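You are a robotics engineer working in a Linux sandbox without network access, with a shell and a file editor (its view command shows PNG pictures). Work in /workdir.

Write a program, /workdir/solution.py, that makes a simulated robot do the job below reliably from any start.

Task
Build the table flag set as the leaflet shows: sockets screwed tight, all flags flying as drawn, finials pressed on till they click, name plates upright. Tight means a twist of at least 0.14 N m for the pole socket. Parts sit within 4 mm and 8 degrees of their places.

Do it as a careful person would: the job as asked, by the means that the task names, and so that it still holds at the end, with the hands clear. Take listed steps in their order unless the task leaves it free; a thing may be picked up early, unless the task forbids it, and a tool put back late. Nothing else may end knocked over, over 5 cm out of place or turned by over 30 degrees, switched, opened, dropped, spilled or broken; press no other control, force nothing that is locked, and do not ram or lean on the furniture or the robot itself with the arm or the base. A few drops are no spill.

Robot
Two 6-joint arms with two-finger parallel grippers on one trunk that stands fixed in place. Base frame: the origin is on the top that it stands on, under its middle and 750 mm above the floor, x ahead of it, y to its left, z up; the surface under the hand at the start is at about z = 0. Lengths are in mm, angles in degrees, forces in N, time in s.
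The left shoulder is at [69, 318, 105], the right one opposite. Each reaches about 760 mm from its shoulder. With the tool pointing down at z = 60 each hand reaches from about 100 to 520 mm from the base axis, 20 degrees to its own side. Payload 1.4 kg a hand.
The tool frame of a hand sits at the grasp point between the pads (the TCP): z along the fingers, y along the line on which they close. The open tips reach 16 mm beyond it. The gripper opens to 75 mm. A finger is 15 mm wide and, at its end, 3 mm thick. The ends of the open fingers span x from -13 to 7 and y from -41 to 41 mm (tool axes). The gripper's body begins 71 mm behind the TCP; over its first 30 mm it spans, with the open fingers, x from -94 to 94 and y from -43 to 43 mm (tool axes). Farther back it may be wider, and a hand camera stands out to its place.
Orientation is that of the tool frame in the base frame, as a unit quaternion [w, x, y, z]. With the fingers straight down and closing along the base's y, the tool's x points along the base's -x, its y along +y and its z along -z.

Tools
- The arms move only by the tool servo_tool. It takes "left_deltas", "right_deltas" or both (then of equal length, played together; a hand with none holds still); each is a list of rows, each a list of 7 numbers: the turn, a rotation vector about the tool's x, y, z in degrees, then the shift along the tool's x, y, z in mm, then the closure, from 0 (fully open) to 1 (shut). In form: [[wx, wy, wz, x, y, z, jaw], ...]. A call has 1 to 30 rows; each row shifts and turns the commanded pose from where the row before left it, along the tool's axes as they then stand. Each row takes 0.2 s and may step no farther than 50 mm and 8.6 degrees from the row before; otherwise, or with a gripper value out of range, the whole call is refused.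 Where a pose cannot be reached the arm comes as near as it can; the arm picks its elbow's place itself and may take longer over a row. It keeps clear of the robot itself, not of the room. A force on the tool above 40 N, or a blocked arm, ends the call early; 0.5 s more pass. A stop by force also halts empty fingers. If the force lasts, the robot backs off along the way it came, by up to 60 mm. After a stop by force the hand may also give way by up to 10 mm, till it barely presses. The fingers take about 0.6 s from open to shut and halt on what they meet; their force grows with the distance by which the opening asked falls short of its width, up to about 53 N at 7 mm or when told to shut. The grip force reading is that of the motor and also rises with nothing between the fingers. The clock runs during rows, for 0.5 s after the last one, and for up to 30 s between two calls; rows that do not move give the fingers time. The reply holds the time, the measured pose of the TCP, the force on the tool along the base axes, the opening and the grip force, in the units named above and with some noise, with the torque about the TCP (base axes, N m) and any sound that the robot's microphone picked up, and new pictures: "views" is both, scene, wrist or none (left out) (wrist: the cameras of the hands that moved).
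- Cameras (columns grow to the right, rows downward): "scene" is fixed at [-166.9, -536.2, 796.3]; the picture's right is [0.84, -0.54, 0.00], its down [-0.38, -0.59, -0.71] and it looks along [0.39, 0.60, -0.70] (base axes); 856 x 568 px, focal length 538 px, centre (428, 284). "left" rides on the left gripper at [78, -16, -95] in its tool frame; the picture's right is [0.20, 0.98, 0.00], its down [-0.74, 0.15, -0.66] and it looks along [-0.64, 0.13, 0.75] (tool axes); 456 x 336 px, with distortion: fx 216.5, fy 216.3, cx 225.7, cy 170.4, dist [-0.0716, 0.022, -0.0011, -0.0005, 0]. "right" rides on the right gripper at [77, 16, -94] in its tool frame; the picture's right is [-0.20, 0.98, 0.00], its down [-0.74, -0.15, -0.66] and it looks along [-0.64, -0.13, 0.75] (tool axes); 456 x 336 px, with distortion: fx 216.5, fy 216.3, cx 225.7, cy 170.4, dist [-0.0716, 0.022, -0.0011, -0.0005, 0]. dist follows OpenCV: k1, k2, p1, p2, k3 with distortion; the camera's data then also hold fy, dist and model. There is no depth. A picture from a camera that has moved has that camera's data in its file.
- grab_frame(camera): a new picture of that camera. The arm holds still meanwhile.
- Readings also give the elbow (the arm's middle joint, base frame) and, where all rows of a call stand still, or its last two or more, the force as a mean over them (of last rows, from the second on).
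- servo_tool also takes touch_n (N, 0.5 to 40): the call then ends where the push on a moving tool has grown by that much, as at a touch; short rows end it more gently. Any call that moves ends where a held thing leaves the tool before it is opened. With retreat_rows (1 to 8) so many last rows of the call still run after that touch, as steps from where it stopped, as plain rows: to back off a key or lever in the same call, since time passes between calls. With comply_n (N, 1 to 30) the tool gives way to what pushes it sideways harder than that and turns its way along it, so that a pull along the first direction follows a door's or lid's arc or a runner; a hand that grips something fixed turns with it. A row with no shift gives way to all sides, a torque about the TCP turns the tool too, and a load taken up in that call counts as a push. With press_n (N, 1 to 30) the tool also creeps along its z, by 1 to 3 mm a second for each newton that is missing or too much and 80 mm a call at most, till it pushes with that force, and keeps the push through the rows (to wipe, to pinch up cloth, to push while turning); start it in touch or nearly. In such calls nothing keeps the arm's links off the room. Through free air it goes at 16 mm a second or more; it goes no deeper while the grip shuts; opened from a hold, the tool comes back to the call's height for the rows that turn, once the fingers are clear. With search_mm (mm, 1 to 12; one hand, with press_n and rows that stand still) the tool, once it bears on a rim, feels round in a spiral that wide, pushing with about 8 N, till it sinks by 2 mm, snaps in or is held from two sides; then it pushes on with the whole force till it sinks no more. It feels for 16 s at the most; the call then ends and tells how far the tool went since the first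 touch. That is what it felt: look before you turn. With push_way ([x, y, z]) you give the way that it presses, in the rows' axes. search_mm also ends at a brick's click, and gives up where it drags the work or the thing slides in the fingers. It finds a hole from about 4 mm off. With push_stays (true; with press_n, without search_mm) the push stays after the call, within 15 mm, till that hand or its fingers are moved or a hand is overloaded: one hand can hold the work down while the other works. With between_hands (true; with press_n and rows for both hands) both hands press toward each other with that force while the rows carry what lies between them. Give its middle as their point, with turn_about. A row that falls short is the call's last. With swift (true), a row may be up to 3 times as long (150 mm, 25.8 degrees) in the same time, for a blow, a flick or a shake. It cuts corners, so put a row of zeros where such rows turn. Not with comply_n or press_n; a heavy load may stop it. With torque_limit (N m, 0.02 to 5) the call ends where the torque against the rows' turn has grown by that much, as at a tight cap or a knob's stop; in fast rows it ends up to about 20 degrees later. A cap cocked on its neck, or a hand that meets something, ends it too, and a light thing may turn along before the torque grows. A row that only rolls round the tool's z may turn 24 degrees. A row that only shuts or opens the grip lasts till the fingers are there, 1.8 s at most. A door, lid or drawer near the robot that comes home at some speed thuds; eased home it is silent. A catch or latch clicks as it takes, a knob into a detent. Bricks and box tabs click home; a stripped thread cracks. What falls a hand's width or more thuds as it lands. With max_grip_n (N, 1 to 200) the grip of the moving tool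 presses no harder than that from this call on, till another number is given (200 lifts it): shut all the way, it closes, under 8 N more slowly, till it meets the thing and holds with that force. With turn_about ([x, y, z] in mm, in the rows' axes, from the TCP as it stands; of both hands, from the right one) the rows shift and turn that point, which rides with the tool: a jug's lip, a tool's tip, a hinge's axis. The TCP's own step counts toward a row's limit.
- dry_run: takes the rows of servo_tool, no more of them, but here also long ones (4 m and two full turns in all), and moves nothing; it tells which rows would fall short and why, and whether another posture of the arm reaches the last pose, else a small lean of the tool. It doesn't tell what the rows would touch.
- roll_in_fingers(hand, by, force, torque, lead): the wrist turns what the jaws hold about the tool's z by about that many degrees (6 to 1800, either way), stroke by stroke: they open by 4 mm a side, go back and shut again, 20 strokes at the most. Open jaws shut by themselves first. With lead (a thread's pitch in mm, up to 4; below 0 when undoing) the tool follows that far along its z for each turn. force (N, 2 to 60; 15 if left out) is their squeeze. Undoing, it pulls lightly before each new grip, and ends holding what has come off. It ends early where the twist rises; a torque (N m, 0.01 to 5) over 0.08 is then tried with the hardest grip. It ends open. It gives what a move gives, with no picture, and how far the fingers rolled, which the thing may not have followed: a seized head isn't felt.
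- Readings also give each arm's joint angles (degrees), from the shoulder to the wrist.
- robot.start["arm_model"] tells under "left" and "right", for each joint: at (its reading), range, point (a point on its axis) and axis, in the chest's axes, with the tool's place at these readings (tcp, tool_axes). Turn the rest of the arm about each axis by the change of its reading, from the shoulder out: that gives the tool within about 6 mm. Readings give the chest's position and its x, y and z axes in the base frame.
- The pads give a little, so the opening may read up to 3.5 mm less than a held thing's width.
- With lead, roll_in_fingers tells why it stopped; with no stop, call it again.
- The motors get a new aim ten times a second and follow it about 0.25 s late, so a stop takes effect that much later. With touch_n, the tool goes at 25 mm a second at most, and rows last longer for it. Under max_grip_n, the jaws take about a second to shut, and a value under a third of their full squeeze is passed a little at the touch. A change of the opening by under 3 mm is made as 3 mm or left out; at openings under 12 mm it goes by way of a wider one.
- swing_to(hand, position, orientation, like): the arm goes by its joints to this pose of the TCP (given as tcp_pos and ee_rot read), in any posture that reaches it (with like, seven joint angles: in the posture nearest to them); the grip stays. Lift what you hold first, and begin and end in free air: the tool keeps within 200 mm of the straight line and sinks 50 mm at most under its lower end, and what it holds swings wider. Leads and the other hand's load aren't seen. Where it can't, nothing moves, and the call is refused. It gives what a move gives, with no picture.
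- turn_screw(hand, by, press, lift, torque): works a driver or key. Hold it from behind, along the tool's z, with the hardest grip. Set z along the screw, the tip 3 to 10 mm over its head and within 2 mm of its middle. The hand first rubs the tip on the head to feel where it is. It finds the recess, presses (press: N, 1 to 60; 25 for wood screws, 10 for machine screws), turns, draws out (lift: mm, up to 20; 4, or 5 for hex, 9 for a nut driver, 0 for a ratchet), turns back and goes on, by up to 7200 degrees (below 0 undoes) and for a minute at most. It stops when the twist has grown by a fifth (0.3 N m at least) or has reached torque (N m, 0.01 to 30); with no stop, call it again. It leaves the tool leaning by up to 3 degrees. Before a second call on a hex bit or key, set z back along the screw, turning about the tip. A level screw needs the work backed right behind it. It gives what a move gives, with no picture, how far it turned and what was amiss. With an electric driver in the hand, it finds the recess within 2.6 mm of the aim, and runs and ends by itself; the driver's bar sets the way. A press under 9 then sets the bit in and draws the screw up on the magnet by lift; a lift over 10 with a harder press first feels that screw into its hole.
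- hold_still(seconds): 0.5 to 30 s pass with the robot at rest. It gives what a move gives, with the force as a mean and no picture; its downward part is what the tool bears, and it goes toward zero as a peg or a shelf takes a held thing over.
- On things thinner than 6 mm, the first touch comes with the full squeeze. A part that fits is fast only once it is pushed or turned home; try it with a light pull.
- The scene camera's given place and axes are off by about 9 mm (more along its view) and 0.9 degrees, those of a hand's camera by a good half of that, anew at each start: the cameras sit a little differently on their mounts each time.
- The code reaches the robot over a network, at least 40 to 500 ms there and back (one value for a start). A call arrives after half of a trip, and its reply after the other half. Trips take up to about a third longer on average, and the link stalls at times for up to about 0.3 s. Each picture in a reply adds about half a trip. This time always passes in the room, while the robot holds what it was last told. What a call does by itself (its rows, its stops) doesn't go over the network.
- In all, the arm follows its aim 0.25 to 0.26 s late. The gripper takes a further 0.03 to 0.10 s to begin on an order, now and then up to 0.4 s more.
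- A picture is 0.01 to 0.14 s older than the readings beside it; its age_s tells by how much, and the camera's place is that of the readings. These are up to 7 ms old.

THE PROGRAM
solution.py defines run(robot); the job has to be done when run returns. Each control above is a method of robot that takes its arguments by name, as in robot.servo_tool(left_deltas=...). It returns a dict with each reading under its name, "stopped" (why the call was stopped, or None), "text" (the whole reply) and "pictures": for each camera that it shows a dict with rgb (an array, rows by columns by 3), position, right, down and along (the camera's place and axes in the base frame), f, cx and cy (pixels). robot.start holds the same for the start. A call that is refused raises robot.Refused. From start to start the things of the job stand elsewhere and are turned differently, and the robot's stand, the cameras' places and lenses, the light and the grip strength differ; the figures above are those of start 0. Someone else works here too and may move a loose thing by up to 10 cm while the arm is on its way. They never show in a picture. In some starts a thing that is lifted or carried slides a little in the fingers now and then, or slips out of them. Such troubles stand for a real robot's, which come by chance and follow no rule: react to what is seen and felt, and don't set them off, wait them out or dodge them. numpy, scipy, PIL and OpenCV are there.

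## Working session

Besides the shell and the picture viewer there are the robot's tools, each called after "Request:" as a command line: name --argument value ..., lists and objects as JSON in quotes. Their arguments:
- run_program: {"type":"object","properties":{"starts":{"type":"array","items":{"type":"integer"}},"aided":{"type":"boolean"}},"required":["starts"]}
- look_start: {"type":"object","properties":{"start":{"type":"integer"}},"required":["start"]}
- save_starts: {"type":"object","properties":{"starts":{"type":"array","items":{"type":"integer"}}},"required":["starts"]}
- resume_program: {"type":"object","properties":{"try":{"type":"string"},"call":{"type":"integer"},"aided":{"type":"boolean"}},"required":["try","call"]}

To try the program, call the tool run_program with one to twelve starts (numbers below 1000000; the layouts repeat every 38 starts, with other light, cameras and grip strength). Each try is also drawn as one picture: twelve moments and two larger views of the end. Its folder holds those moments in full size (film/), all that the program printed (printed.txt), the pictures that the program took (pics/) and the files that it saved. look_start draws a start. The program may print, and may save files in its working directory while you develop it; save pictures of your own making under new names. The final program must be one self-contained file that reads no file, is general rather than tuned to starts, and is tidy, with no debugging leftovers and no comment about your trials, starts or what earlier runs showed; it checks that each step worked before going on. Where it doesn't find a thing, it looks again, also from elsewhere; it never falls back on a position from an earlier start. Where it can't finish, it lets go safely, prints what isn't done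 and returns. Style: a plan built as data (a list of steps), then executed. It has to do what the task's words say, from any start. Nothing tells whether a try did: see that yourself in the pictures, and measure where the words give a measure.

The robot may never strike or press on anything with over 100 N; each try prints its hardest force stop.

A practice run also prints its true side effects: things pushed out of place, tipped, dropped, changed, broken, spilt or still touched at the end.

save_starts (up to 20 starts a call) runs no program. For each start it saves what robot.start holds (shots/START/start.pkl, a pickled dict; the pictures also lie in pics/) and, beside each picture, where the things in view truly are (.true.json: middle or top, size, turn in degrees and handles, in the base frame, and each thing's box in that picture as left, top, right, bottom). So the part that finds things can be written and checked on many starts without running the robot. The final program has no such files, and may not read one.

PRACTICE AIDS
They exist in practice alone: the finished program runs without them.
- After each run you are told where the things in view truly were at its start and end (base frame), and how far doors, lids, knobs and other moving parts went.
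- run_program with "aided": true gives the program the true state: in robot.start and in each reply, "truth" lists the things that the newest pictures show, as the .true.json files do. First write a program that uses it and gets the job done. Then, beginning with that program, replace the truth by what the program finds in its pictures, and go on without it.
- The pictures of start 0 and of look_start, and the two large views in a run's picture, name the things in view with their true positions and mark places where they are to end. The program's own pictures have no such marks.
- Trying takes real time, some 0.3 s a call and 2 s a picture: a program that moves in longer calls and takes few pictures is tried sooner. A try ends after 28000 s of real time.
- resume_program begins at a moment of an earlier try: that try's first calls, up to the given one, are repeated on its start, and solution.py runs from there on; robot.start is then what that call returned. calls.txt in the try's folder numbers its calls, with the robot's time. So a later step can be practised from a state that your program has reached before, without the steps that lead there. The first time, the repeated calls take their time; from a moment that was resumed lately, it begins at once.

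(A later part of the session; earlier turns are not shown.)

```bash
cd /workdir && grep -h "in hand: width [01]\.[0-9] " runs/03[3-9]_*/out.txt | awk '{print $4, $6}' | sort | awk '{a[$1]=a[$1]" "$2} END{for(k in a) print k":"a[k]}' | sort; grep -B1 -h "not between" runs/03[3-9]_*/out.txt | cut -c1-100 | head -40; cat src/f_arm.py
```

```text
0.5: 0.47 0.52 0.69
0.6: 0.54 0.54 0.64 0.67 0.74 0.78 0.81 0.84
0.7: 0.30 0.34 0.48 0.52 0.53 0.55 0.56 0.67 0.67 0.67
0.8: 0.50 0.53 0.60 0.69
1.4: 0.61
1.9: 0.49
TROUBLE at call 941 []
back off: the finial is not between the fingers
--
TROUBLE at call 575 []
back off: the German flag is not between the fingers
--
TROUBLE at call 790 []
back off: the German flag is not between the fingers
--
TROUBLE at call 860 []
back off: the German flag is not between the fingers
--
TROUBLE at call 336 []
back off: the socket is not between the fingers
--
TROUBLE at call 183 ['stops so far: 3, the hardest at 42 N']
back off: the German flag is not between the fingers
--
TROUBLE at call 115 []
pull apart any flags that are stuck together: the German flag is not between the fingers
--
TROUBLE at call 231 ['stops so far: 4, the hardest at 42 N']
back off: the Chinese flag is not between the fingers
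--
TROUBLE at call 142 []
pull apart any flags that are stuck together: the German flag is not between the fingers


# ---------------------------------------------------------------- the arms

STIFFNESS = np.radians([80, 80, 80, 10, 10, 10])  # N m per degree
SHAKE = np.outer((1.5, -1.1, 0.7, -0.3, 0), (0.35, 0.65, -0.45, -0.5, -0.55, 0.45))
ROW_MM, ROW_DEGREES = 48.0, 8.3
SHORTFALL = re.compile(r"\(row (\d+): .*?short by ([\d.]+) mm")


def friction(q):
    """Degrees that each joint trails its aim."""
    return np.array([0.25, 0.27, 0.1, 0.48, 0.48, 0.43]) + (0, 0.09, 0.13, 0.02, 0.03, 0) * np.abs(weight_torques(q)) / STIFFNESS


def eased(count):
    """Shares of a way, from its first step to its end, that begin and end gently."""
    steps = np.minimum(1, np.minimum(np.arange(count) + 0.8, np.arange(count)[::-1] * 0.8 + 0.3) / 2.2)
    return np.cumsum(steps) / steps.sum()


class Arm:
    """One arm. It is told true poses; it turns them into what the motors must read, and leads their friction."""

    def __init__(self, robot, name):
        self.robot, self.name, self.side = robot, name, SIDES[name]
        self.stated_root = shift(60, 300 * self.side)
        self.build = Build(self.side, np.eye(4))
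        self.gains = np.ones(3)
        self.held, self.grips, self.grasp, self.taken = None, None, None, None
        self.riders = {}  # things that are stuck to the held one, with their poses in its frame
        self.opening = OPENING
        self.way, self.bias = np.zeros(6), np.zeros(6)
        self.stale = np.inf  # rows since the commanded pose was set afresh; endless once it is no longer known
        self.shunned, self.heard = [], ""  # postures that the robot wouldn't take; sounds
        self.take_readings(robot.start)
        self.aim, self.arrived = self.read, self.tool

    def take_readings(self, reply):
        self.reply = reply
        angles, mirror = reply[f"{self.name}_joint angles"], -self.side
        read = np.array([mirror * angles[0], angles[1], angles[3], angles[4], mirror * (angles[5] - 90), mirror * angles[6]])
        frames = links(self.stated_root, read)
        rates = np.radians(1000 * np.array([joint_torques(frames, frames[6, :3, 3], way) for way in np.eye(3)]))
        miss = reply[f"{self.name}_tcp_pos"] - frames[6, :3, 3]
        self.read = read + rates.T @ np.linalg.solve(rates @ rates.T + 12 * np.eye(3), miss)
        self.heard += reply.get("heard") or ""
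        for thing, at in self.load().items():
            thing.pose = self.tool @ at
        self.width, self.force = reply[f"{self.name}_gripper_width"], np.array(reply[f"{self.name}_wrist_force"])

    @property
    def joints(self):
        return self.build.true_joints(self.read, self.way)

    @property
    def tool(self):
        return self.frames(self.joints)[6]

    def frames(self, q):
        return links(self.build.root, q, self.build.tool)

    def solve(self, tool):
        return solve_joints(self.build.root, tool, self.build.tool)

    def leeway(self, q):
        """Degrees left to the nearest joint limit; far below 0 where there is no posture."""
        read = q - self.build.zero
        return np.nan_to_num(np.minimum(read - JOINT_LOW, JOINT_HIGH - read).min(-1), nan=-99)

    def steps(self, aims):
        """The tool's steps from each of these joint aims to the next, as shift and turn."""
        tools = links(self.stated_root, np.clip(aims, JOINT_LOW + 0.3, JOINT_HIGH - 0.3))[:, 6]
        return untwist(inverse(tools[:-1]) @ tools[1:])

    def rows(self, steps):
        jaw = float(np.clip(1 - self.opening / OPENING, 0, 1))
        return {f"{self.name}_deltas": [[*map(float, step[3:]), *map(float, step[:3]), jaw] for step in steps]}

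    def first_short(self, aims):
        """The number of the first of these aims that the robot says it would fall short of, or None."""
        asked = np.unique(np.linspace(0, len(aims) - 1, 30).round().astype(int))
        short = SHORTFALL.search(self.robot.dry_run(**self.rows(self.steps([self.aim, *aims[asked]])))["text"])
        return asked[int(short[1]) - 1] if short else None

    def drive(self, aims, **options):
        """Sends the joints through these aims, and tells why they were stopped, if they were."""
        steps = []
        for aim in np.clip(aims, JOINT_LOW + 0.3, JOINT_HIGH - 0.3):
            splits = (self.steps(np.linspace(self.aim, aim, count)) for count in itertools.count(2))
            steps += list(next(split for split in splits if length(split[:, :3]).max() < ROW_MM and length(split[:, 3:]).max() < ROW_DEGREES))
            self.aim = aim
        for first in range(0, len(steps), 30):
            self.take_readings(self.robot.servo_tool(**self.rows(steps[first:first + 30]), **options))
            short = SHORTFALL.search(self.reply["text"])
            stop = self.reply["stopped"] or short and float(short[2]) >= 3 and "the pose is out of its reach"
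            self.stale += np.inf if stop or short else len(steps[first:first + 30])
            if stop:
                self.aim = self.read
                self.shunned += [self.joints] * bool(short)
                return stop
        return None

    def servo(self, aims, **options):
        stop = self.drive(aims, **options)
        if stop:
            raise Trouble(f"the {self.name} arm was stopped: {stop}")

    def renew_aim(self, after=0):
        """Sets the commanded pose afresh if it has drifted for so many rows, or is not known. Only for use in free air."""
        if self.stale < after:
            return
        aim = np.clip(self.read, JOINT_LOW + 1, JOINT_HIGH - 1)
        tool, mirror = links(self.stated_root, aim)[6], -self.side
        like = [mirror * aim[0], aim[1], 0, aim[2], aim[3], mirror * aim[4] + 90, mirror * aim[5]]
        reply = self.robot.swing_to(hand=self.name, position=tool[:3, 3].tolist(), like=[float(a) for a in like],
                                    orientation=np.roll(Rotation.from_matrix(tool[:3, :3]).as_quat(), 1).tolist())
        self.aim, self.stale, self.bias = aim, 0, np.zeros(6)
        self.take_readings(reply)

    def aims_for(self, path):
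        """Aims that take the joints through true angles in spite of their friction, and the way that each then went last."""
        last, way, aims = self.joints, self.way, []
        lead = np.clip(self.aim - self.read, -friction(last) - 0.4, friction(last) + 0.4)
        for q, usual in zip(path, friction(path)):
            most = np.maximum(usual, np.abs(lead) - 0.03 * np.abs(q - last))
            lead = np.clip(lead + 2 * (q - last), np.where(lead < 0, -most, -usual), np.where(lead > 0, most, usual))
            way, last = np.clip(way + (q - last) / 0.15, -1, 1), q
            aims.append(self.build.read_joints(q, way) + lead)
        return np.array(aims), way

    def follow(self, path, **options):
        """Moves through true joint angles, a row for each."""
        aims, self.way = self.aims_for(np.array(path))
        self.servo(aims, **options)

    def travel(self, stops):
        """Moves in straight lines of the joints through the given postures, and tells whether it got there.

        Of a way that the robot wouldn't follow, no more is tried than the very beginning."""
        path, last = [], self.joints
        for stop in stops:
            tools = self.frames(np.linspace(last, stop, 8))[:, 6]
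            steps = untwist(inverse(tools[:-1]) @ tools[1:])
            rows = max(7 * length(steps[:, :3]).max() / 44, 7 * length(steps[:, 3:]).max() / 7.6, np.abs(stop - last).max() / 7)
            path += list(last + (stop - last) * eased(int(rows) + 4)[:, None])
            last = stop
        aims, way = self.aims_for(np.array(path))
        short = self.first_short(aims)
        if short is not None:
            if short < 3:
                self.drive(aims[:5])
            else:
                self.shunned.append(path[short])
            return False
        self.way = way
        self.servo(aims)
        self.bias, self.arrived = np.zeros(6), self.tool
        if np.abs(self.aim - self.read).max() < 3:
            return True
        self.aim, self.stale = self.read, np.inf
        return False

    def postures(self, tools):
        path = self.solve(tools)
        if self.leeway(path).min() < -1.5:
            raise Trouble(f"the {self.name} arm can't reach that far")
        return path

    def glide(self, goal, step=10.0, **options):
        """Moves the tool in a straight line, by at most step mm a row."""
        way = offset(goal, self.tool)
        count = int(max(length(way[:3]), 2.5 * length(way[3:])) / step + 2.5)
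        self.follow(self.postures(nudge(self.tool, way * eased(count)[:, None])), **options)

    def settle(self, posture):
        """Shakes the joints loose from their friction round a posture."""
        self.servo(self.build.read_joints(posture, 0) + SHAKE)
        self.way = np.zeros(6)

    def line_up(self, goal, way, within, tries=3, point=(0, 0, 0)):
        """Comes up to a pose along a way, after shaking the joints loose, till a point of the tool is near enough to its line.

        Tells how near that is."""
        path = self.postures(pose(position=np.outer(np.linspace(-9, 0, 5), way)) @ goal)
        going = np.clip((path[-1] - path[0]) / 0.7, -1, 1)
        wanted = self.build.read_joints(path, going)
        for gain in (0.7, 0.5, 0.4, 0.4)[:tries]:
            self.servo(np.concatenate([wanted[0] + SHAKE, wanted[1:] + friction(path[-1]) * going]) + self.bias)
            self.way, self.bias = going, np.clip(self.bias + gain * (wanted[-1] - self.read), -2, 2)
            miss = carry(self.tool, [point])[0] - carry(goal, [point])[0]
            miss = length(miss - 0.6 * (miss @ way) * way)
            if miss < within:
                break
        print("      line up", gain, miss, self.bias, self.stale)
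        return miss

    def push_offset(self, q, force):
        """What to add to the joint aims for the fingertips to push straight down with a force."""
        frames = self.frames(q)
        return joint_torques(frames, carry(frames[..., 6, :, :], [(0, 0, 9)])[..., 0, :], -force * UP) / STIFFNESS

    def set_opening(self, opening, **options):
        self.opening = opening
        self.servo([self.aim] * 2, **options)

    def look(self):
        """A new picture from this hand, at rest."""
        self.servo([self.aim], views="wrist")
        pictures = self.reply.get("pictures") or {}
        if self.name not in pictures:
            pictures = self.robot.grab_frame(camera=self.name)["pictures"]
        view = View(pictures[self.name])
        view.side, view.read, view.way, view.width = self.side, self.read, self.way, self.width
        return self.place_view(view)

    def place_view(self, view):
        tool = self.frames(self.build.true_joints(view.read, view.way))[6]
        view.place(tool, tool @ self.build.camera, self.gains)
        return view

    def body(self, q):
        """The balls of the arm's links, without the gripper."""
        frames = self.frames(q)
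        return np.concatenate([moved_balls(frames[..., k, :, :], balls) for k, balls in enumerate(LINK_BALLS)], -2)

    def load(self):
        """The things that the hand carries, with their poses in tool axes."""
        things = {self.held: np.eye(4), **self.riders} if self.held else {}
        return {thing: inverse(self.grasp) @ at for thing, at in things.items()}

    def hand(self, width, skip=()):
        """The balls of the gripper and of what it carries, in tool axes."""
        load = [moved_balls(at, thing.kind.balls) for thing, at in self.load().items() if thing not in skip]
        return np.concatenate([gripper_balls(self.side, width), *load])
```

```bash
cd /workdir && python - <<'EOF'
from ed import *
sub('l_handling',"    return -(4.5 if arm.grips.width > 6 else 2.6) < arm.width - arm.grips.width < 2.5","    return max(arm.grips.width - (4.5 if arm.grips.width > 6 else 2.6), 0.25) < arm.width < arm.grips.width + 2.5")
between('l_handling','''    """Looks how the held thing sits between the pads''',"        arm.held, thing.pose = None, shift(z=12",'''    """Looks how the held thing sits between the pads, and gives the picture."""
    view, thing = arm.look().moved(np.eye(4), 0.05), arm.held
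    if arm.width < min(arm.grips.width / 5, 1.5):
''')
sub('l_handling','''is not between the fingers")
    return view''','''is not between the fingers")
    fit_grasp(arm, [view])
    return view''')
EOF
sed -n '/^def gripping/,/^def likely_turns/p' src/l_handling.py
python build.py dev.py x3.py && python -c "import solution" && rm -rf src_040 && cp -r src src_040; df -h /workdir | tail -1
```

```text
def gripping(arm):
    return max(arm.grips.width - (4.5 if arm.grips.width > 6 else 2.6), 0.25) < arm.width < arm.grips.width + 2.5


def check_grip(arm):
    """Looks how the held thing sits between the pads, and gives the picture."""
    view, thing = arm.look().moved(np.eye(4), 0.05), arm.held
    if arm.width < min(arm.grips.width / 5, 1.5):
        arm.held, thing.pose = None, shift(z=12 - thing.middle()[Z]) @ thing.pose
        raise Trouble(f"the {thing.kind.name} is not between the fingers")
    fit_grasp(arm, [view])
    return view


def likely_turns(kind, start, views, angles):
/dev/vda        252G  7.8G   74G  10% /
```

Request:
run_program --starts '[63,66,67,68,69,70,71,72,73,75,76,77]' --aided true

```text
start 63: the program ran to its end; ended at 2500 s after 985 calls; force stops 0; side effects: none; picture: runs/040_start63/film.png
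truly, at the start (base frame, mm): flag set base middle [250.0, 120.0, 17.0], turned -155.0 degrees; flag pole middle [238.0, 465.0, 87.0], turned -90.0 degrees; chinese table flag middle [206.0, -112.0, 37.0], turned 147.0 degrees; flag pole middle [298.0, 465.0, 87.0], turned -90.0 degrees; office flag middle [330.0, -300.0, 29.0], turned 3.0 degrees; flag pole middle [358.0, 465.0, 87.0], turned -90.0 degrees; german table flag middle [221.0, -184.0, 12.0], turned -59.0 degrees; china name plate middle [292.0, -272.0, 25.0], turned 8.0 degrees; germany name plate middle [287.0, -238.0, 25.0], turned 8.0 degrees; pole socket middle [341.0, 502.0, 21.0], turned -4.0 degrees; finial middle [244.0, 519.0, 8.0], turned 90.0 degrees; pole socket middle [185.0, 514.0, 14.0], turned 135.0 degrees; finial middle [245.0, 306.0, 17.0], turned 87.0 degrees; pole socket middle [431.0, 321.0, 12.0], turned -3.0 degrees; finial middle [353.0, 262.0, 9.0], turned -37.0 degrees; yellow lead middle [453.0, -285.0, 7.0]
truly, at the end (base frame, mm): flag set base middle [249.0, 121.0, 17.0], turned -155.0 degrees; flag pole middle [380.0, 161.0, 115.0], turned 85.0 degrees; chinese table flag middle [206.0, -112.0, 37.0], turned 147.0 degrees; flag pole middle [240.0, 197.0, 20.0], turned -152.0 degrees; office flag middle [330.0, -300.0, 29.0], turned 3.0 degrees; flag pole middle [189.0, 73.0, 115.0], turned 14.0 degrees; german table flag middle [221.0, -184.0, 12.0], turned -59.0 degrees; china name plate middle [292.0, -272.0, 25.0], turned 8.0 degrees; germany name plate middle [287.0, -238.0, 25.0], turned 8.0 degrees; pole socket middle [380.0, 161.0, 41.0], turned -124.0 degrees; finial middle [244.0, 519.0, 8.0], turned 90.0 degrees; pole socket middle [189.0, 73.0, 41.0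], turned 132.0 degrees; finial middle [247.0, 305.0, 16.0], turned 14.0 degrees; pole socket middle [284.0, 117.0, 41.0], turned 137.0 degrees; finial middle [353.0, 262.0, 9.0], turned -37.0 degrees; pole board middle [297.0, 395.0, 18.0], turned -90.0 degrees
10 left; 9 troubles

start 66: the program ran to its end; ended at 2458 s after 1158 calls; force stops 0; side effects: none; picture: runs/040_start66/film.png
truly, at the start (base frame, mm): flag set base middle [318.0, 0.0, 17.0], turned -90.0 degrees; flag pole middle [288.0, 365.0, 87.0], turned -90.0 degrees; chinese table flag middle [411.0, -174.0, 10.0], turned 28.0 degrees; flag pole middle [348.0, 365.0, 87.0], turned -90.0 degrees; office flag middle [269.0, -229.0, 37.0], turned -87.0 degrees; flag pole middle [408.0, 365.0, 87.0], turned -90.0 degrees; german table flag middle [349.0, -252.0, 37.0], turned -91.0 degrees; china name plate middle [348.0, -385.0, 25.0], turned -1.0 degrees; germany name plate middle [348.0, -350.0, 25.0], turned 0.0 degrees; pole socket middle [226.0, 218.0, 12.0], turned -139.0 degrees; finial middle [268.0, 323.0, 16.0], turned 129.0 degrees; pole socket middle [247.0, 416.0, 16.0], turned 139.0 degrees; finial middle [309.0, 293.0, 16.0], turned 151.0 degrees; pole socket middle [395.0, 325.0, 22.0], turned 67.0 degrees; finial middle [472.0, 245.0, 8.0], turned 132.0 degrees; flag board middle [349.0, -296.0, 21.0], turned -91.0 degrees
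truly, at the end (base frame, mm): flag set base middle [317.0, 0.0, 17.0], turned -90.0 degrees; flag pole middle [336.0, 28.0, 115.0], turned -37.0 degrees; chinese table flag middle [336.0, 90.0, 146.0], turned -89.0 degrees; flag pole middle [335.0, -77.0, 115.0], turned -161.0 degrees; office flag middle [337.0, -15.0, 146.0], turned -89.0 degrees; flag pole middle [335.0, 133.0, 115.0], turned -129.0 degrees; german table flag middle [335.0, -120.0, 146.0], turned -90.0 degrees; china name plate middle [287.0, 95.0, 39.0], turned 90.0 degrees; germany name plate middle [288.0, -109.0, 39.0], turned 90.0 degrees; pole socket middle [335.0, -75.0, 41.0], turned 12.0 degrees; finial middle [336.0, 24.0, 199.0], turned 107.0 degrees; pole socket middle [335.0, 30.0, 41.0], turned 139.0 degrees; finial middle [336.0, 130.0, 199.0], turned 89.0 degrees; pole socket middle [335.0, 135.0, 41.0], turned 104.0 degrees; finial middle [335.0, -80.0, 199.0], turned 103.0 degrees; pole board middle [347.0, 295.0, 18.0], turned -90.0 degrees
0 left; 0 troubles

start 67: the program ran to its end; ended at 2027 s after 790 calls; force stops 0; side effects: none; picture: runs/040_start67/film.png
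truly, at the start (base frame, mm): flag set base middle [295.0, -56.0, 17.0], turned -148.0 degrees; flag pole middle [288.0, 315.0, 87.0], turned -90.0 degrees; chinese table flag middle [430.0, -391.0, 12.0], turned -86.0 degrees; flag pole middle [346.0, 313.0, 87.0], turned -101.0 degrees; office flag middle [300.0, -338.0, 12.0], turned -74.0 degrees; flag pole middle [408.0, 315.0, 87.0], turned -90.0 degrees; german table flag middle [348.0, -302.0, 37.0], turned -90.0 degrees; china name plate middle [348.0, -435.0, 25.0], turned 0.0 degrees; germany name plate middle [348.0, -400.0, 25.0], turned 0.0 degrees; pole socket middle [433.0, 124.0, 15.0], turned -122.0 degrees; finial middle [510.0, 306.0, 8.0], turned -18.0 degrees; pole socket middle [306.0, 259.0, 20.0], turned 14.0 degrees; finial middle [327.0, 186.0, 16.0], turned -73.0 degrees; pole socket middle [302.0, 380.0, 12.0], turned 18.0 degrees; finial middle [353.0, 155.0, 16.0], turned -106.0 degrees; flag board middle [348.0, -345.0, 21.0], turned -90.0 degrees
truly, at the end (base frame, mm): flag set base middle [295.0, -57.0, 17.0], turned -149.0 degrees; flag pole middle [420.0, -2.0, 115.0], turned 109.0 degrees; chinese table flag middle [430.0, -391.0, 12.0], turned -86.0 degrees; flag pole middle [404.0, 22.0, 29.0], turned 124.0 degrees; office flag middle [300.0, -338.0, 12.0], turned -74.0 degrees; german table flag middle [348.0, -302.0, 37.0], turned -90.0 degrees; china name plate middle [348.0, -435.0, 25.0], turned 0.0 degrees; germany name plate middle [348.0, -400.0, 25.0], turned 0.0 degrees; finial middle [510.0, 306.0, 8.0], turned -18.0 degrees; pole socket middle [330.0, -56.0, 41.0], turned -49.0 degrees; finial middle [323.0, 188.0, 16.0], turned -70.0 degrees; pole socket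 middle [420.0, -2.0, 41.0], turned 24.0 degrees; finial middle [351.0, 158.0, 16.0], turned -104.0 degrees; flag board middle [348.0, -345.0, 21.0], turned -90.0 degrees; yellow t-shirt middle [484.0, 504.0, 50.0], its own corners (two of the hem, then the upper outer ends) [[526.0, 599.0, 6.0], [508.0, 570.0, 6.0], [445.0, 601.0, 34.0], [458.0, 599.0, 8.0]], the middle of its top edge [462.0, 445.0, 84.0], 12% lying open; pole board middle [342.0, 248.0, 18.0], turned -88.0 degrees
10 left; 6 troubles

start 68: the program ran to its end; ended at 797 s after 293 calls; force stops 0; side effects: none; picture: runs/040_start68/film.png
truly, at the start (base frame, mm): flag set base middle [290.0, 116.0, 17.0], turned 1.0 degrees; flag pole middle [288.0, 415.0, 87.0], turned -90.0 degrees; chinese table flag middle [337.0, -215.0, 37.0], turned 67.0 degrees; flag pole middle [348.0, 415.0, 87.0], turned -90.0 degrees; office flag middle [387.0, -216.0, 37.0], turned 79.0 degrees; flag pole middle [408.0, 415.0, 87.0], turned -90.0 degrees; german table flag middle [450.0, -276.0, 13.0], turned -85.0 degrees; china name plate middle [340.0, -333.0, 25.0], turned -4.0 degrees; germany name plate middle [342.0, -298.0, 25.0], turned -4.0 degrees; pole socket middle [273.0, 533.0, 12.0], turned -109.0 degrees; finial middle [229.0, 279.0, 8.0], turned -141.0 degrees; pole socket middle [490.0, 347.0, 12.0], turned 7.0 degrees; finial middle [336.0, 385.0, 16.0], turned 126.0 degrees; pole socket middle [446.0, 291.0, 22.0], turned 94.0 degrees; finial middle [355.0, 246.0, 16.0], turned 13.0 degrees; pole board middle [348.0, 345.0, 18.0], turned -90.0 degrees
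truly, at the end (base frame, mm): flag set base middle [290.0, 116.0, 17.0], turned 1.0 degrees; flag pole middle [288.0, 415.0, 87.0], turned -90.0 degrees; chinese table flag middle [337.0, -215.0, 37.0], turned 67.0 degrees; flag pole middle [348.0, 415.0, 87.0], turned -90.0 degrees; office flag middle [387.0, -216.0, 37.0], turned 79.0 degrees; flag pole middle [408.0, 415.0, 87.0], turned -90.0 degrees; german table flag middle [450.0, -276.0, 13.0], turned -85.0 degrees; china name plate middle [340.0, -333.0, 25.0], turned -4.0 degrees; germany name plate middle [342.0, -298.0, 25.0], turned -4.0 degrees; pole socket middle [273.0, 533.0, 12.0], turned -109.0 degrees; finial middle [336.0, 385.0, 16.0], turned 126.0 degrees; pole board middle [348.0, 345.0, 18.0], turned -90.0 degrees; flag board middle [347.0, -243.0, 21.0], turned -94.0 degrees; yellow t-shirt middle [484.0, 604.0, 50.0], its own corners (two of the hem, then the upper outer ends) [[526.0, 699.0, 6.0], [508.0, 670.0, 6.0], [445.0, 701.0, 34.0], [458.0, 699.0, 8.0]], the middle of its top edge [462.0, 546.0, 84.0], 12% lying open; yellow lead middle [503.0, -335.0, 7.0]; yellow plug middle [503.0, -545.0, 11.0], turned 178.0 degrees
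17 left; 6 troubles

start 69: the program ran to its end; ended at 3471 s after 1591 calls; force stops 0; side effects: none; picture: runs/040_start69/film.png
truly, at the start (base frame, mm): flag set base middle [318.0, 0.0, 17.0], turned -90.0 degrees; flag pole middle [292.0, 371.0, 87.0], turned -90.0 degrees; chinese table flag middle [433.0, -375.0, 10.0], turned 76.0 degrees; flag pole middle [352.0, 371.0, 87.0], turned -90.0 degrees; office flag middle [246.0, -259.0, 9.0], turned -41.0 degrees; flag pole middle [412.0, 371.0, 87.0], turned -90.0 degrees; german table flag middle [343.0, -253.0, 37.0], turned -92.0 degrees; china name plate middle [340.0, -386.0, 25.0], turned -2.0 degrees; germany name plate middle [341.0, -351.0, 25.0], turned -2.0 degrees; pole socket middle [311.0, 301.0, 20.0], turned -6.0 degrees; finial middle [448.0, 345.0, 16.0], turned -32.0 degrees; pole socket middle [324.0, 224.0, 20.0], turned -32.0 degrees; finial middle [405.0, 272.0, 16.0], turned 65.0 degrees; pole socket middle [190.0, 386.0, 12.0], turned -24.0 degrees; finial middle [473.0, 417.0, 8.0], turned -85.0 degrees; flag board middle [342.0, -296.0, 21.0], turned -92.0 degrees
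truly, at the end (base frame, mm): flag set base middle [318.0, 0.0, 17.0], turned -90.0 degrees; flag pole middle [334.0, 132.0, 115.0], turned -149.0 degrees; chinese table flag middle [331.0, 90.0, 146.0], turned -94.0 degrees; flag pole middle [335.0, 27.0, 115.0], turned -144.0 degrees; office flag middle [333.0, -15.0, 146.0], turned -93.0 degrees; flag pole middle [337.0, -77.0, 115.0], turned 104.0 degrees; german table flag middle [339.0, -120.0, 145.0], turned -87.0 degrees; china name plate middle [340.0, -386.0, 25.0], turned -2.0 degrees; germany name plate middle [341.0, -351.0, 25.0], turned -1.0 degrees; pole socket middle [336.0, -75.0, 41.0], turned -172.0 degrees; finial middle [333.0, 129.0, 199.0], turned 179.0 degrees; pole socket middle [336.0, 30.0, 41.0], turned -51.0 degrees; finial middle [334.0, 24.0, 199.0], turned -148.0 degrees; pole socket middle [335.0, 135.0, 41.0], turned -55.0 degrees; finial middle [191.0, -5.0, 8.0], turned 59.0 degrees; pole board middle [350.0, 300.0, 18.0], turned -89.0 degrees
4 left; 13 troubles

start 70: the program ran to its end; ended at 2893 s after 1335 calls; force stops 0; side effects: none; picture: runs/040_start70/film.png
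truly, at the start (base frame, mm): flag set base middle [278.0, 0.0, 17.0], turned -18.0 degrees; flag pole middle [288.0, 365.0, 87.0], turned -90.0 degrees; chinese table flag middle [461.0, -308.0, 13.0], turned -122.0 degrees; flag pole middle [348.0, 365.0, 87.0], turned -90.0 degrees; office flag middle [197.0, -173.0, 4.0], turned 4.0 degrees; flag pole middle [408.0, 365.0, 87.0], turned -90.0 degrees; german table flag middle [349.0, -254.0, 37.0], turned -90.0 degrees; china name plate middle [349.0, -387.0, 25.0], turned 0.0 degrees; germany name plate middle [349.0, -352.0, 25.0], turned 0.0 degrees; pole socket middle [504.0, 367.0, 12.0], turned -172.0 degrees; finial middle [314.0, 271.0, 16.0], turned 179.0 degrees; pole socket middle [426.0, 221.0, 20.0], turned -1.0 degrees; finial middle [201.0, 401.0, 8.0], turned 38.0 degrees; pole socket middle [266.0, 230.0, 20.0], turned 142.0 degrees; finial middle [472.0, 286.0, 8.0], turned 132.0 degrees; flag board middle [349.0, -297.0, 21.0], turned -90.0 degrees
truly, at the end (base frame, mm): flag set base middle [278.0, 0.0, 17.0], turned -18.0 degrees; flag pole middle [258.0, 26.0, 115.0], turned 81.0 degrees; chinese table flag middle [198.0, 45.0, 146.0], turned -17.0 degrees; flag pole middle [357.0, -7.0, 115.0], turned 92.0 degrees; office flag middle [299.0, 15.0, 146.0], turned -15.0 degrees; flag pole middle [158.0, 58.0, 115.0], turned 69.0 degrees; german table flag middle [398.0, -19.0, 146.0], turned -16.0 degrees; china name plate middle [178.0, -2.0, 39.0], turned -18.0 degrees; germany name plate middle [373.0, -63.0, 39.0], turned -18.0 degrees; pole socket middle [355.0, -6.0, 41.0], turned -86.0 degrees; finial middle [161.0, 57.0, 199.0], turned 71.0 degrees; pole socket middle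 [255.0, 26.0, 41.0], turned 92.0 degrees; finial middle [360.0, -8.0, 199.0], turned -3.0 degrees; pole socket middle [155.0, 58.0, 41.0], turned 77.0 degrees; finial middle [261.0, 26.0, 199.0], turned -154.0 degrees; pole board middle [346.0, 296.0, 18.0], turned -89.0 degrees
0 left; 0 troubles

start 71: the program ran to its end; ended at 3280 s after 1571 calls; force stops 0; side effects: none; picture: runs/040_start71/film.png
truly, at the start (base frame, mm): flag set base middle [282.0, 36.0, 17.0], turned 15.0 degrees; flag pole middle [288.0, 415.0, 87.0], turned -90.0 degrees; chinese table flag middle [431.0, -302.0, 12.0], turned -97.0 degrees; flag pole middle [348.0, 415.0, 87.0], turned -90.0 degrees; office flag middle [303.0, -202.0, 12.0], turned -142.0 degrees; flag pole middle [408.0, 415.0, 87.0], turned -90.0 degrees; german table flag middle [451.0, -129.0, 9.0], turned 88.0 degrees; china name plate middle [348.0, -335.0, 25.0], turned 0.0 degrees; germany name plate middle [348.0, -300.0, 25.0], turned 0.0 degrees; pole socket middle [367.0, 319.0, 20.0], turned 37.0 degrees; finial middle [429.0, 298.0, 16.0], turned 111.0 degrees; pole socket middle [397.0, 369.0, 22.0], turned 115.0 degrees; finial middle [253.0, 313.0, 16.0], turned 176.0 degrees; pole socket middle [283.0, 484.0, 12.0], turned 110.0 degrees; finial middle [462.0, 416.0, 8.0], turned -3.0 degrees; flag board middle [348.0, -245.0, 21.0], turned -90.0 degrees
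truly, at the end (base frame, mm): flag set base middle [282.0, 35.0, 17.0], turned 15.0 degrees; flag pole middle [251.0, 46.0, 115.0], turned -160.0 degrees; chinese table flag middle [191.0, 26.0, 146.0], turned 13.0 degrees; flag pole middle [150.0, 17.0, 115.0], turned 51.0 degrees; office flag middle [292.0, 56.0, 146.0], turned 13.0 degrees; flag pole middle [352.0, 73.0, 115.0], turned 67.0 degrees; german table flag middle [394.0, 82.0, 146.0], turned 13.0 degrees; china name plate middle [199.0, -18.0, 39.0], turned 15.0 degrees; germany name plate middle [396.0, 36.0, 39.0], turned 15.0 degrees; pole socket middle [248.0, 45.0, 41.0], turned 53.0 degrees; finial middle [356.0, 72.0, 199.0], turned 102.0 degrees; pole socket middle [147.0, 17.0, 41.0], turned 83.0 degrees; finial middle [254.0, 47.0, 199.0], turned 150.0 degrees; pole socket middle [350.0, 73.0, 41.0], turned 25.0 degrees; finial middle [153.0, 16.0, 199.0], turned 60.0 degrees; pole board middle [355.0, 341.0, 18.0], turned -92.0 degrees
0 left; 6 troubles

start 72: the program ran to its end; ended at 1576 s after 667 calls; force stops 0; side effects: none; picture: runs/040_start72/film.png
truly, at the start (base frame, mm): flag set base middle [316.0, 24.0, 17.0], turned 12.0 degrees; flag pole middle [288.0, 415.0, 87.0], turned -90.0 degrees; chinese table flag middle [415.0, -273.0, 37.0], turned -4.0 degrees; flag pole middle [348.0, 415.0, 87.0], turned -90.0 degrees; office flag middle [412.0, -106.0, 34.0], turned 55.0 degrees; flag pole middle [408.0, 415.0, 87.0], turned -90.0 degrees; german table flag middle [328.0, -205.0, 37.0], turned -88.0 degrees; china name plate middle [333.0, -338.0, 25.0], turned 2.0 degrees; germany name plate middle [331.0, -303.0, 25.0], turned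 2.0 degrees; pole socket middle [491.0, 463.0, 13.0], turned -113.0 degrees; finial middle [385.0, 223.0, 8.0], turned -137.0 degrees; pole socket middle [209.0, 357.0, 12.0], turned 152.0 degrees; finial middle [313.0, 380.0, 16.0], turned 7.0 degrees; pole socket middle [332.0, 314.0, 22.0], turned 59.0 degrees; finial middle [355.0, 257.0, 16.0], turned -27.0 degrees; flag board middle [329.0, -248.0, 21.0], turned -88.0 degrees
truly, at the end (base frame, mm): flag set base middle [316.0, 25.0, 17.0], turned 11.0 degrees; flag pole middle [281.0, 401.0, 87.0], turned -91.0 degrees; chinese table flag middle [415.0, -273.0, 37.0], turned -4.0 degrees; flag pole middle [341.0, 400.0, 87.0], turned -91.0 degrees; office flag middle [412.0, -106.0, 34.0], turned 55.0 degrees; flag pole middle [305.0, 161.0, 7.0], turned 57.0 degrees; german table flag middle [328.0, -205.0, 37.0], turned -88.0 degrees; china name plate middle [333.0, -338.0, 25.0], turned 2.0 degrees; germany name plate middle [331.0, -303.0, 25.0], turned 2.0 degrees; pole socket middle [491.0, 425.0, 14.0], turned 84.0 degrees; finial middle [384.0, 211.0, 9.0], turned -110.0 degrees; finial middle [305.0, 366.0, 16.0], turned 6.0 degrees; finial middle [345.0, 243.0, 16.0], turned -29.0 degrees; pole board middle [339.0, 330.0, 18.0], turned -91.0 degrees; yellow t-shirt middle [475.0, 567.0, 40.0], its own corners (two of the hem, then the upper outer ends) [[533.0, 670.0, 6.0], [513.0, 639.0, 5.0], [426.0, 680.0, 30.0], [466.0, 679.0, 9.0]], the middle of its top edge [432.0, 496.0, 39.0], 14% lying open; flag board middle [329.0, -248.0, 21.0], turned -88.0 degrees
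13 left; 6 troubles

start 73: the program ran to its end; ended at 2531 s after 1019 calls; force stops 0; side effects: flag finial is still touched; picture: runs/040_start73/film.png
truly, at the start (base frame, mm): flag set base middle [274.0, 27.0, 17.0], turned 28.0 degrees; flag pole middle [288.0, 365.0, 87.0], turned -90.0 degrees; chinese table flag middle [441.0, -197.0, 9.0], turned -74.0 degrees; flag pole middle [348.0, 365.0, 87.0], turned -90.0 degrees; office flag middle [271.0, -271.0, 12.0], turned 87.0 degrees; flag pole middle [408.0, 365.0, 87.0], turned -87.0 degrees; german table flag middle [358.0, -252.0, 37.0], turned -138.0 degrees; china name plate middle [340.0, -378.0, 25.0], turned -2.0 degrees; germany name plate middle [342.0, -343.0, 25.0], turned -2.0 degrees; pole socket middle [264.0, 298.0, 20.0], turned 74.0 degrees; finial middle [440.0, 291.0, 16.0], turned 150.0 degrees; pole socket middle [362.0, 266.0, 20.0], turned 137.0 degrees; finial middle [256.0, 358.0, 16.0], turned 171.0 degrees; pole socket middle [383.0, 210.0, 20.0], turned 90.0 degrees; finial middle [236.0, 393.0, 8.0], turned 81.0 degrees; flag board middle [343.0, -288.0, 21.0], turned -92.0 degrees
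truly, at the end (base frame, mm): flag set base middle [274.0, 28.0, 17.0], turned 28.0 degrees; flag pole middle [149.0, -20.0, 115.0], turned -178.0 degrees; flag pole middle [333.0, 82.0, 115.0], turned 61.0 degrees; german table flag middle [370.0, 103.0, 146.0], turned 29.0 degrees; china name plate middle [340.0, -378.0, 25.0], turned -2.0 degrees; germany name plate middle [342.0, -343.0, 25.0], turned -2.0 degrees; pole socket middle [239.0, 30.0, 41.0], turned 143.0 degrees; finial middle [296.0, 423.0, 334.0], turned -139.0 degrees; pole socket middle [146.0, -20.0, 41.0], turned -69.0 degrees; pole board middle [348.0, 294.0, 18.0], turned -90.0 degrees; flag board middle [343.0, -288.0, 21.0], turned -92.0 degrees; yellow t-shirt middle [484.0, 554.0, 50.0], its own corners (two of the hem, then the upper outer ends) [[526.0, 649.0, 6.0], [508.0, 620.0, 6.0], [445.0, 651.0, 34.0], [458.0, 649.0, 8.0]], the middle of its top edge [462.0, 496.0, 84.0], 12% lying open; shirt basket middle [478.0, 550.0, 30.0], turned -90.0 degrees; yellow lead middle [503.0, -385.0, 7.0]; blue lead middle [537.0, -415.0, 7.0]; yellow plug middle [503.0, -595.0, 11.0], turned 178.0 degrees
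4 left; 6 troubles

start 75: the program ran to its end; ended at 3835 s after 1671 calls; force stops 0; side effects: none; picture: runs/040_start75/film.png
truly, at the start (base frame, mm): flag set base middle [318.0, 0.0, 17.0], turned -90.0 degrees; flag pole middle [288.0, 365.0, 87.0], turned -90.0 degrees; chinese table flag middle [452.0, -119.0, 4.0], turned -110.0 degrees; flag pole middle [348.0, 365.0, 87.0], turned -90.0 degrees; office flag middle [288.0, -252.0, 37.0], turned -90.0 degrees; flag pole middle [408.0, 365.0, 87.0], turned -90.0 degrees; german table flag middle [348.0, -252.0, 37.0], turned -90.0 degrees; china name plate middle [348.0, -385.0, 25.0], turned 0.0 degrees; germany name plate middle [348.0, -350.0, 25.0], turned 0.0 degrees; pole socket middle [245.0, 407.0, 16.0], turned 95.0 degrees; finial middle [456.0, 170.0, 8.0], turned -19.0 degrees; pole socket middle [265.0, 240.0, 22.0], turned 23.0 degrees; finial middle [393.0, 170.0, 8.0], turned -99.0 degrees; pole socket middle [275.0, 304.0, 22.0], turned 49.0 degrees; finial middle [417.0, 265.0, 16.0], turned 21.0 degrees; pole board middle [348.0, 295.0, 18.0], turned -90.0 degrees
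truly, at the end (base frame, mm): flag set base middle [317.0, 1.0, 17.0], turned -91.0 degrees; flag pole middle [338.0, 133.0, 115.0], turned -19.0 degrees; chinese table flag middle [368.0, 103.0, 146.0], turned -44.0 degrees; flag pole middle [334.0, -77.0, 115.0], turned -33.0 degrees; office flag middle [335.0, -15.0, 146.0], turned -89.0 degrees; flag pole middle [335.0, 28.0, 115.0], turned -147.0 degrees; german table flag middle [336.0, -120.0, 146.0], turned -87.0 degrees; china name plate middle [288.0, 96.0, 39.0], turned 89.0 degrees; germany name plate middle [284.0, -105.0, 44.0], turned 90.0 degrees; pole socket middle [334.0, -74.0, 41.0], turned 37.0 degrees; finial middle [339.0, 130.0, 199.0], turned 119.0 degrees; pole socket middle [336.0, 136.0, 41.0], turned 157.0 degrees; finial middle [334.0, 24.0, 199.0], turned 150.0 degrees; pole socket middle [335.0, 31.0, 41.0], turned 172.0 degrees; finial middle [333.0, -81.0, 199.0], turned -118.0 degrees; pole board middle [346.0, 294.0, 18.0], turned -89.0 degrees
2 left; 10 troubles

start 76: the program ran to its end; ended at 2546 s after 1182 calls; force stops 0; side effects: none; picture: runs/040_start76/film.png
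truly, at the start (base frame, mm): flag set base middle [219.0, 100.0, 17.0], turned -174.0 degrees; flag pole middle [238.0, 465.0, 87.0], turned -90.0 degrees; chinese table flag middle [247.0, -346.0, 4.0], turned -171.0 degrees; flag pole middle [298.0, 465.0, 87.0], turned -90.0 degrees; office flag middle [239.0, -163.0, 12.0], turned -144.0 degrees; flag pole middle [358.0, 465.0, 87.0], turned -90.0 degrees; german table flag middle [376.0, -219.0, 12.0], turned 120.0 degrees; china name plate middle [298.0, -285.0, 25.0], turned 0.0 degrees; germany name plate middle [298.0, -250.0, 25.0], turned 0.0 degrees; pole socket middle [187.0, 399.0, 17.0], turned -153.0 degrees; finial middle [383.0, 323.0, 16.0], turned 55.0 degrees; pole socket middle [174.0, 508.0, 12.0], turned -162.0 degrees; finial middle [202.0, 450.0, 16.0], turned -22.0 degrees; pole socket middle [191.0, 294.0, 16.0], turned 174.0 degrees; finial middle [256.0, 432.0, 16.0], turned -6.0 degrees; yellow lead middle [453.0, -285.0, 7.0]
truly, at the end (base frame, mm): flag set base middle [218.0, 100.0, 17.0], turned -174.0 degrees; flag pole middle [352.0, 95.0, 115.0], turned 171.0 degrees; chinese table flag middle [309.0, 89.0, 146.0], turned -173.0 degrees; flag pole middle [143.0, 74.0, 115.0], turned 73.0 degrees; office flag middle [205.0, 82.0, 146.0], turned -175.0 degrees; flag pole middle [247.0, 86.0, 115.0], turned 80.0 degrees; german table flag middle [100.0, 69.0, 146.0], turned -173.0 degrees; china name plate middle [310.0, 140.0, 39.0], turned 6.0 degrees; germany name plate middle [106.0, 119.0, 39.0], turned -175.0 degrees; pole socket middle [145.0, 75.0, 41.0], turned 143.0 degrees; finial middle [244.0, 86.0, 199.0], turned 124.0 degrees; pole socket middle [354.0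, 96.0, 41.0], turned 148.0 degrees; finial middle [348.0, 93.0, 199.0], turned -127.0 degrees; pole socket middle [250.0, 85.0, 41.0], turned 81.0 degrees; finial middle [139.0, 74.0, 199.0], turned 126.0 degrees; pole board middle [297.0, 394.0, 18.0], turned -89.0 degrees
0 left; 0 troubles

start 77: the program ran to its end; ended at 3068 s after 1390 calls; force stops 0; side effects: none; picture: runs/040_start77/film.png
truly, at the start (base frame, mm): flag set base middle [275.0, 12.0, 17.0], turned -11.0 degrees; flag pole middle [288.0, 365.0, 87.0], turned -90.0 degrees; chinese table flag middle [410.0, -263.0, 12.0], turned -45.0 degrees; flag pole middle [348.0, 365.0, 87.0], turned -90.0 degrees; office flag middle [252.0, -185.0, 9.0], turned -121.0 degrees; flag pole middle [408.0, 365.0, 87.0], turned -90.0 degrees; german table flag middle [348.0, -252.0, 37.0], turned -90.0 degrees; china name plate middle [348.0, -385.0, 25.0], turned 0.0 degrees; germany name plate middle [348.0, -350.0, 25.0], turned 0.0 degrees; pole socket middle [362.0, 282.0, 20.0], turned 97.0 degrees; finial middle [307.0, 431.0, 8.0], turned -62.0 degrees; pole socket middle [457.0, 192.0, 16.0], turned -7.0 degrees; finial middle [385.0, 207.0, 16.0], turned -125.0 degrees; pole socket middle [447.0, 260.0, 22.0], turned 57.0 degrees; finial middle [232.0, 227.0, 8.0], turned 34.0 degrees; pole board middle [348.0, 295.0, 18.0], turned -90.0 degrees
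truly, at the end (base frame, mm): flag set base middle [274.0, 11.0, 17.0], turned -11.0 degrees; chinese table flag middle [190.0, 57.0, 146.0], turned 3.0 degrees; flag pole middle [354.0, 15.0, 115.0], turned 100.0 degrees; office flag middle [292.0, 46.0, 146.0], turned 13.0 degrees; flag pole middle [251.0, 36.0, 115.0], turned 83.0 degrees; german table flag middle [396.0, 7.0, 146.0], turned -11.0 degrees; china name plate middle [175.0, -3.0, 39.0], turned -11.0 degrees; germany name plate middle [377.0, -39.0, 39.0], turned -11.0 degrees; pole socket middle [248.0, 34.0, 41.0], turned 87.0 degrees; finial middle [358.0, 15.0, 199.0], turned -8.0 degrees; pole socket middle [351.0, 15.0, 41.0], turned -84.0 degrees; finial middle [151.0, 55.0, 199.0], turned 139.0 degrees; finial middle [254.0, 38.0, 199.0], turned -160.0 degrees; flag board middle [348.0, -295.0, 21.0], turned -90.0 degrees; pole board middle [346.0, 296.0, 18.0], turned -89.0 degrees; yellow t-shirt middle [484.0, 554.0, 50.0], its own corners (two of the hem, then the upper outer ends) [[526.0, 649.0, 6.0], [508.0, 620.0, 6.0], [445.0, 651.0, 34.0], [458.0, 649.0, 8.0]], the middle of its top edge [462.0, 496.0, 84.0], 12% lying open
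1 left; 9 troubles
```

```bash
cd /workdir && cat seg.sh && for r in runs/040_*; do echo "== $r"; grep -v "^ \|^==\|^##\|^TROUBLE at" $r/out.txt | cut -c1-150 | uniq -c | head -24; done
```

```text
#!/bin/bash
# seg.sh run ck [lines] : the log from a checkpoint on
f=/workdir/runs/$1/out.txt; [ -f $f ] || f=/workdir/runs/$1/printed.txt
awk -v c="$2" '$1=="==" && $3==c {on=1} on' $f | grep -v "line up" | cut -c1-${4:-150} | head -${3:-30} | sed 's/^ *//; s/  */ /g'
== runs/040_start63
      1 arms calibrated on 427 points, 0.31 pixels off
      1 screw the China socket tight: the hand doesn't get square to the socket
      1 no camera gets to see the place
      1 screw the Germany socket tight: the hand doesn't get square to the socket
      1 screw the China socket tight: the left arm was stopped: stopped in row 4 (left hand): the held thing left the tool; the commanded pose is now the meas
      1 back off: the socket is not between the fingers
      1 the pole has slid in the fingers (0.50)
      1 stand the office pole in its socket: the pole is not in its seat
      1 the pole has slid in the fingers (0.65)
      1 stand the office pole in its socket: the fingers missed the pole and shut to 1 mm
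      2 stand the office pole in its socket: the fingers missed the pole and shut to 0 mm
      2 stand the office pole in its socket: no way is found to move the pole
      1 not done
      1 end clock 2499.8 cpu 209 calls 804
== runs/040_start66
      1 arms calibrated on 332 points, 0.33 pixels off
      1 the pole has slid in the fingers (0.58)
      3 no camera gets to see the place
      1 the flag set is built
      1 end clock 2457.5 cpu 145 calls 937
== runs/040_start67
      1 arms calibrated on 397 points, 0.36 pixels off
      1 the socket has slid in the fingers (0.53)
      1 the pole has slid in the fingers (0.46)
      1 stand the office pole in its socket: the pole is not in its seat
      1 no camera gets to see the place
      2 stand the office pole in its socket: the fingers missed the pole and shut to 0 mm
      3 stand the office pole in its socket: no way is found to move the pole
      1 not done
      1 end clock 2026.8 cpu 145 calls 655
== runs/040_start68
      1 arms calibrated on 415 points, 0.32 pixels off
      2 find the parts: not every office flag is to be seen
      1 no camera gets to see the place
      1 find the parts: not every office flag is to be seen
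      2 no camera gets to see the place
      1 find the parts: not every office flag is to be seen
      2 no camera gets to see the place
      2 find the parts: not every office flag is to be seen
      1 not done
      1 end clock 797.3 cpu 296 calls 194
== runs/040_start69
      1 arms calibrated on 413 points, 0.33 pixels off
      1 the pole has slid in the fingers (0.57)
      1 no camera gets to see the place
      1 the pole has slid in the fingers (0.71)
      1 stand the China pole in its socket: the pole is not in its seat
      1 no camera gets to see the place
      1 the pole has slid in the fingers (0.59)
      1 no camera gets to see the place
      1 stand the Germany pole in its socket: the pole is not in its seat
      1 stand the Germany pole in its socket: the fingers missed the pole and shut to 11 mm
      1 the pole has slid in the fingers (0.46)
      1 the pole has slid in the fingers (0.48)
      1 no camera gets to see the place
      1 fly the office flag: the office flag is not between the fingers
      3 fly the office flag: the office flag sticks on its way down
      2 the finial is not where it was
      6 press on the Germany finial: the finial doesn't click
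      1 not done
      1 end clock 3470.5 cpu 167 calls 1273
== runs/040_start70
      1 arms calibrated on 416 points, 0.34 pixels off
      1 the left arm finds no free way
      1 the Chinese flag has slid in the fingers (0.32)
      3 the finial is not where it was
      1 the flag set is built
      1 end clock 2893.0 cpu 154 calls 1066
== runs/040_start71
      1 arms calibrated on 433 points, 0.34 pixels off
      1 find the parts: not every finial is to be seen
      1 no camera gets to see the place
      1 find the parts: not every finial is to be seen
      1 the pole has slid in the fingers (0.53)
      1 stand the China pole in its socket: the pole sticks on its way down
      1 the finial is not where it was
      1 press on the China finial: the fingers missed the finial and shut to 20 mm
      1 press on the China finial: the fingers missed the finial and shut to 19 mm
      1 press on the China finial: the left arm can't bear down in that posture
      1 the flag set is built
      1 end clock 3279.5 cpu 262 calls 1232
== runs/040_start72
      1 arms calibrated on 405 points, 0.36 pixels off
      1 screw the Germany socket tight: no way is found to move the socket
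      1 screw the Germany socket tight: the left arm finds no free way
      1 screw the Germany socket tight: the fingers missed the socket and shut to 23 mm
      1 screw the Germany socket tight: the hand doesn't get square to the socket
      1 the socket is not where it was
      1 screw the Germany socket tight: the hand doesn't get square to the socket
      1 screw the Germany socket tight: no way is found to move the socket
      1 not done
      1 end clock 1576.1 cpu 160 calls 536
== runs/040_start73
      1 arms calibrated on 475 points, 0.33 pixels off
      1 the pole has slid in the fingers (0.63)
      1 the German flag has slid in the fingers (0.62)
      2 press on the Germany finial: no way is found to move the finial
      1 put the part down: there is no place to leave the finial
      2 press on the Germany finial: no way is found to move the finial
      1 put the part down: there is no place to leave the finial
      2 press on the Germany finial: no way is found to move the finial
      2 put the part down: there is no place to leave the finial
      1 not done
      1 end clock 2531.1 cpu 131 calls 833
== runs/040_start75
      1 arms calibrated on 433 points, 0.35 pixels off
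      1 the socket has slid in the fingers (0.36)
      1 screw the Germany socket tight: the base has moved
      2 no camera gets to see the place
      3 the finial is not where it was
      1 press on the Germany finial: the finial doesn't find its seat
      1 the finial has slid in the fingers (0.48)
      1 press on the Germany finial: the finial doesn't find its seat
      1 stand the China plate in its slot: the China plate is not in its seat
      1 the Germany plate has slid in the fingers (0.68)
      4 stand the Germany plate in its slot: the Germany plate doesn't go down into its slot
      2 stand the Germany plate in its slot: the Germany plate is not in its seat
      1 not done
      1 end clock 3834.5 cpu 184 calls 1323
== runs/040_start76
      1 arms calibrated on 482 points, 0.35 pixels off
      1 the pole has slid in the fingers (0.57)
      1 the pole has slid in the fingers (0.58)
      1 the pole has slid in the fingers (0.63)
      1 the flag set is built
      1 end clock 2545.6 cpu 121 calls 940
== runs/040_start77
      1 arms calibrated on 481 points, 0.37 pixels off
      1 screw the China socket tight: the left arm was stopped: stopped in row 5 (left hand): the held thing left the tool; the commanded pose is now the meas
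      1 back off: the socket is not between the fingers
      1 the pole has slid in the fingers (0.55)
      1 the German flag has slid in the fingers (0.66)
      1 fly the office flag: the left arm was stopped: stopped in row 7 (left hand): the held thing left the tool; the commanded pose is now the measured one
      1 back off: the office flag is not between the fingers
      1 the office flag has slid in the fingers (0.25)
      1 press on the office finial: the finial doesn't find its seat
      6 check that all flags still fly as drawn: no finger gets to the office flag
      1 not done
      1 end clock 3067.8 cpu 146 calls 1107
```

```bash
cd /workdir && grep -n "^== ck" runs/040_start63/out.txt | cut -c1-90 | sed -n 8,16p; grep -n "^== ck" runs/040_start67/out.txt | cut -c1-90 | sed -n 5,10p;  grep -n "^== ck" runs/040_start69/out.txt | cut -c1-90 | sed -n 5,30p
```

```text
160:== ck 408 clock 1270 cpu 114 next 0 screw the China socket tight
241:== ck 600 clock 1854 cpu 149 next 0 stand the China pole in its socket
271:== ck 638 clock 1963 cpu 153 next 0 stand the office pole in its socket
305:== ck 684 clock 2098 cpu 160 next 0 stand the Germany pole in its socket
338:== ck 729 clock 2229 cpu 167 next 0 stand the office pole in its socket
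349:== ck 751 clock 2302 cpu 171 next 0 stand the office pole in its socket
360:== ck 774 clock 2378 cpu 175 next 0 stand the office pole in its socket
369:== ck 790 clock 2432 cpu 188 next 0 stand the office pole in its socket
375:== ck 798 clock 2460 cpu 200 next 0 stand the office pole in its socket
117:== ck 361 clock 1099 cpu 80 next 0 screw the Germany socket tight
155:== ck 463 clock 1420 cpu 83 next 0 stand the China pole in its socket
184:== ck 507 clock 1550 cpu 88 next 0 stand the office pole in its socket
219:== ck 556 clock 1693 cpu 100 next 0 stand the Germany pole in its socket
248:== ck 594 clock 1799 cpu 103 next 0 stand the office pole in its socket
258:== ck 612 clock 1861 cpu 109 next 0 stand the office pole in its socket
100:== ck 300 clock 869 cpu 69 next 0 screw the Germany socket tight
146:== ck 408 clock 1182 cpu 75 next 0 stand the China pole in its socket
182:== ck 455 clock 1316 cpu 86 next 0 stand the office pole in its socket
211:== ck 496 clock 1425 cpu 91 next 0 stand the Germany pole in its socket
246:== ck 539 clock 1542 cpu 102 next 0 stand the China pole in its socket
273:== ck 574 clock 1635 cpu 107 next 0 stand the Germany pole in its socket
282:== ck 589 clock 1673 cpu 108 next 0 stand the Germany pole in its socket
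309:== ck 621 clock 1754 cpu 111 next 0 fly the Germany flag
332:== ck 658 clock 1845 cpu 114 next 0 fly the office flag
353:== ck 695 clock 1944 cpu 119 next 0 fly the China flag
379:== ck 744 clock 2089 cpu 123 next 0 fly the office flag
404:== ck 786 clock 2203 cpu 127 next 0 fly the office flag
425:== ck 814 clock 2270 cpu 130 next 0 fly the office flag
443:== ck 836 clock 2322 cpu 131 next 0 fly the office flag
474:== ck 902 clock 2510 cpu 137 next 0 press on the China finial
500:== ck 959 clock 2661 cpu 142 next 0 press on the office finial
521:== ck 994 clock 2749 cpu 145 next 0 press on the Germany finial
578:== ck 1086 clock 2993 cpu 157 next 0 press on the Germany finial
601:== ck 1117 clock 3068 cpu 158 next 0 press on the Germany finial
628:== ck 1163 clock 3188 cpu 161 next 0 press on the Germany finial
651:== ck 1195 clock 3268 cpu 163 next 0 press on the Germany finial
678:== ck 1238 clock 3383 cpu 166 next 0 press on the Germany finial
```

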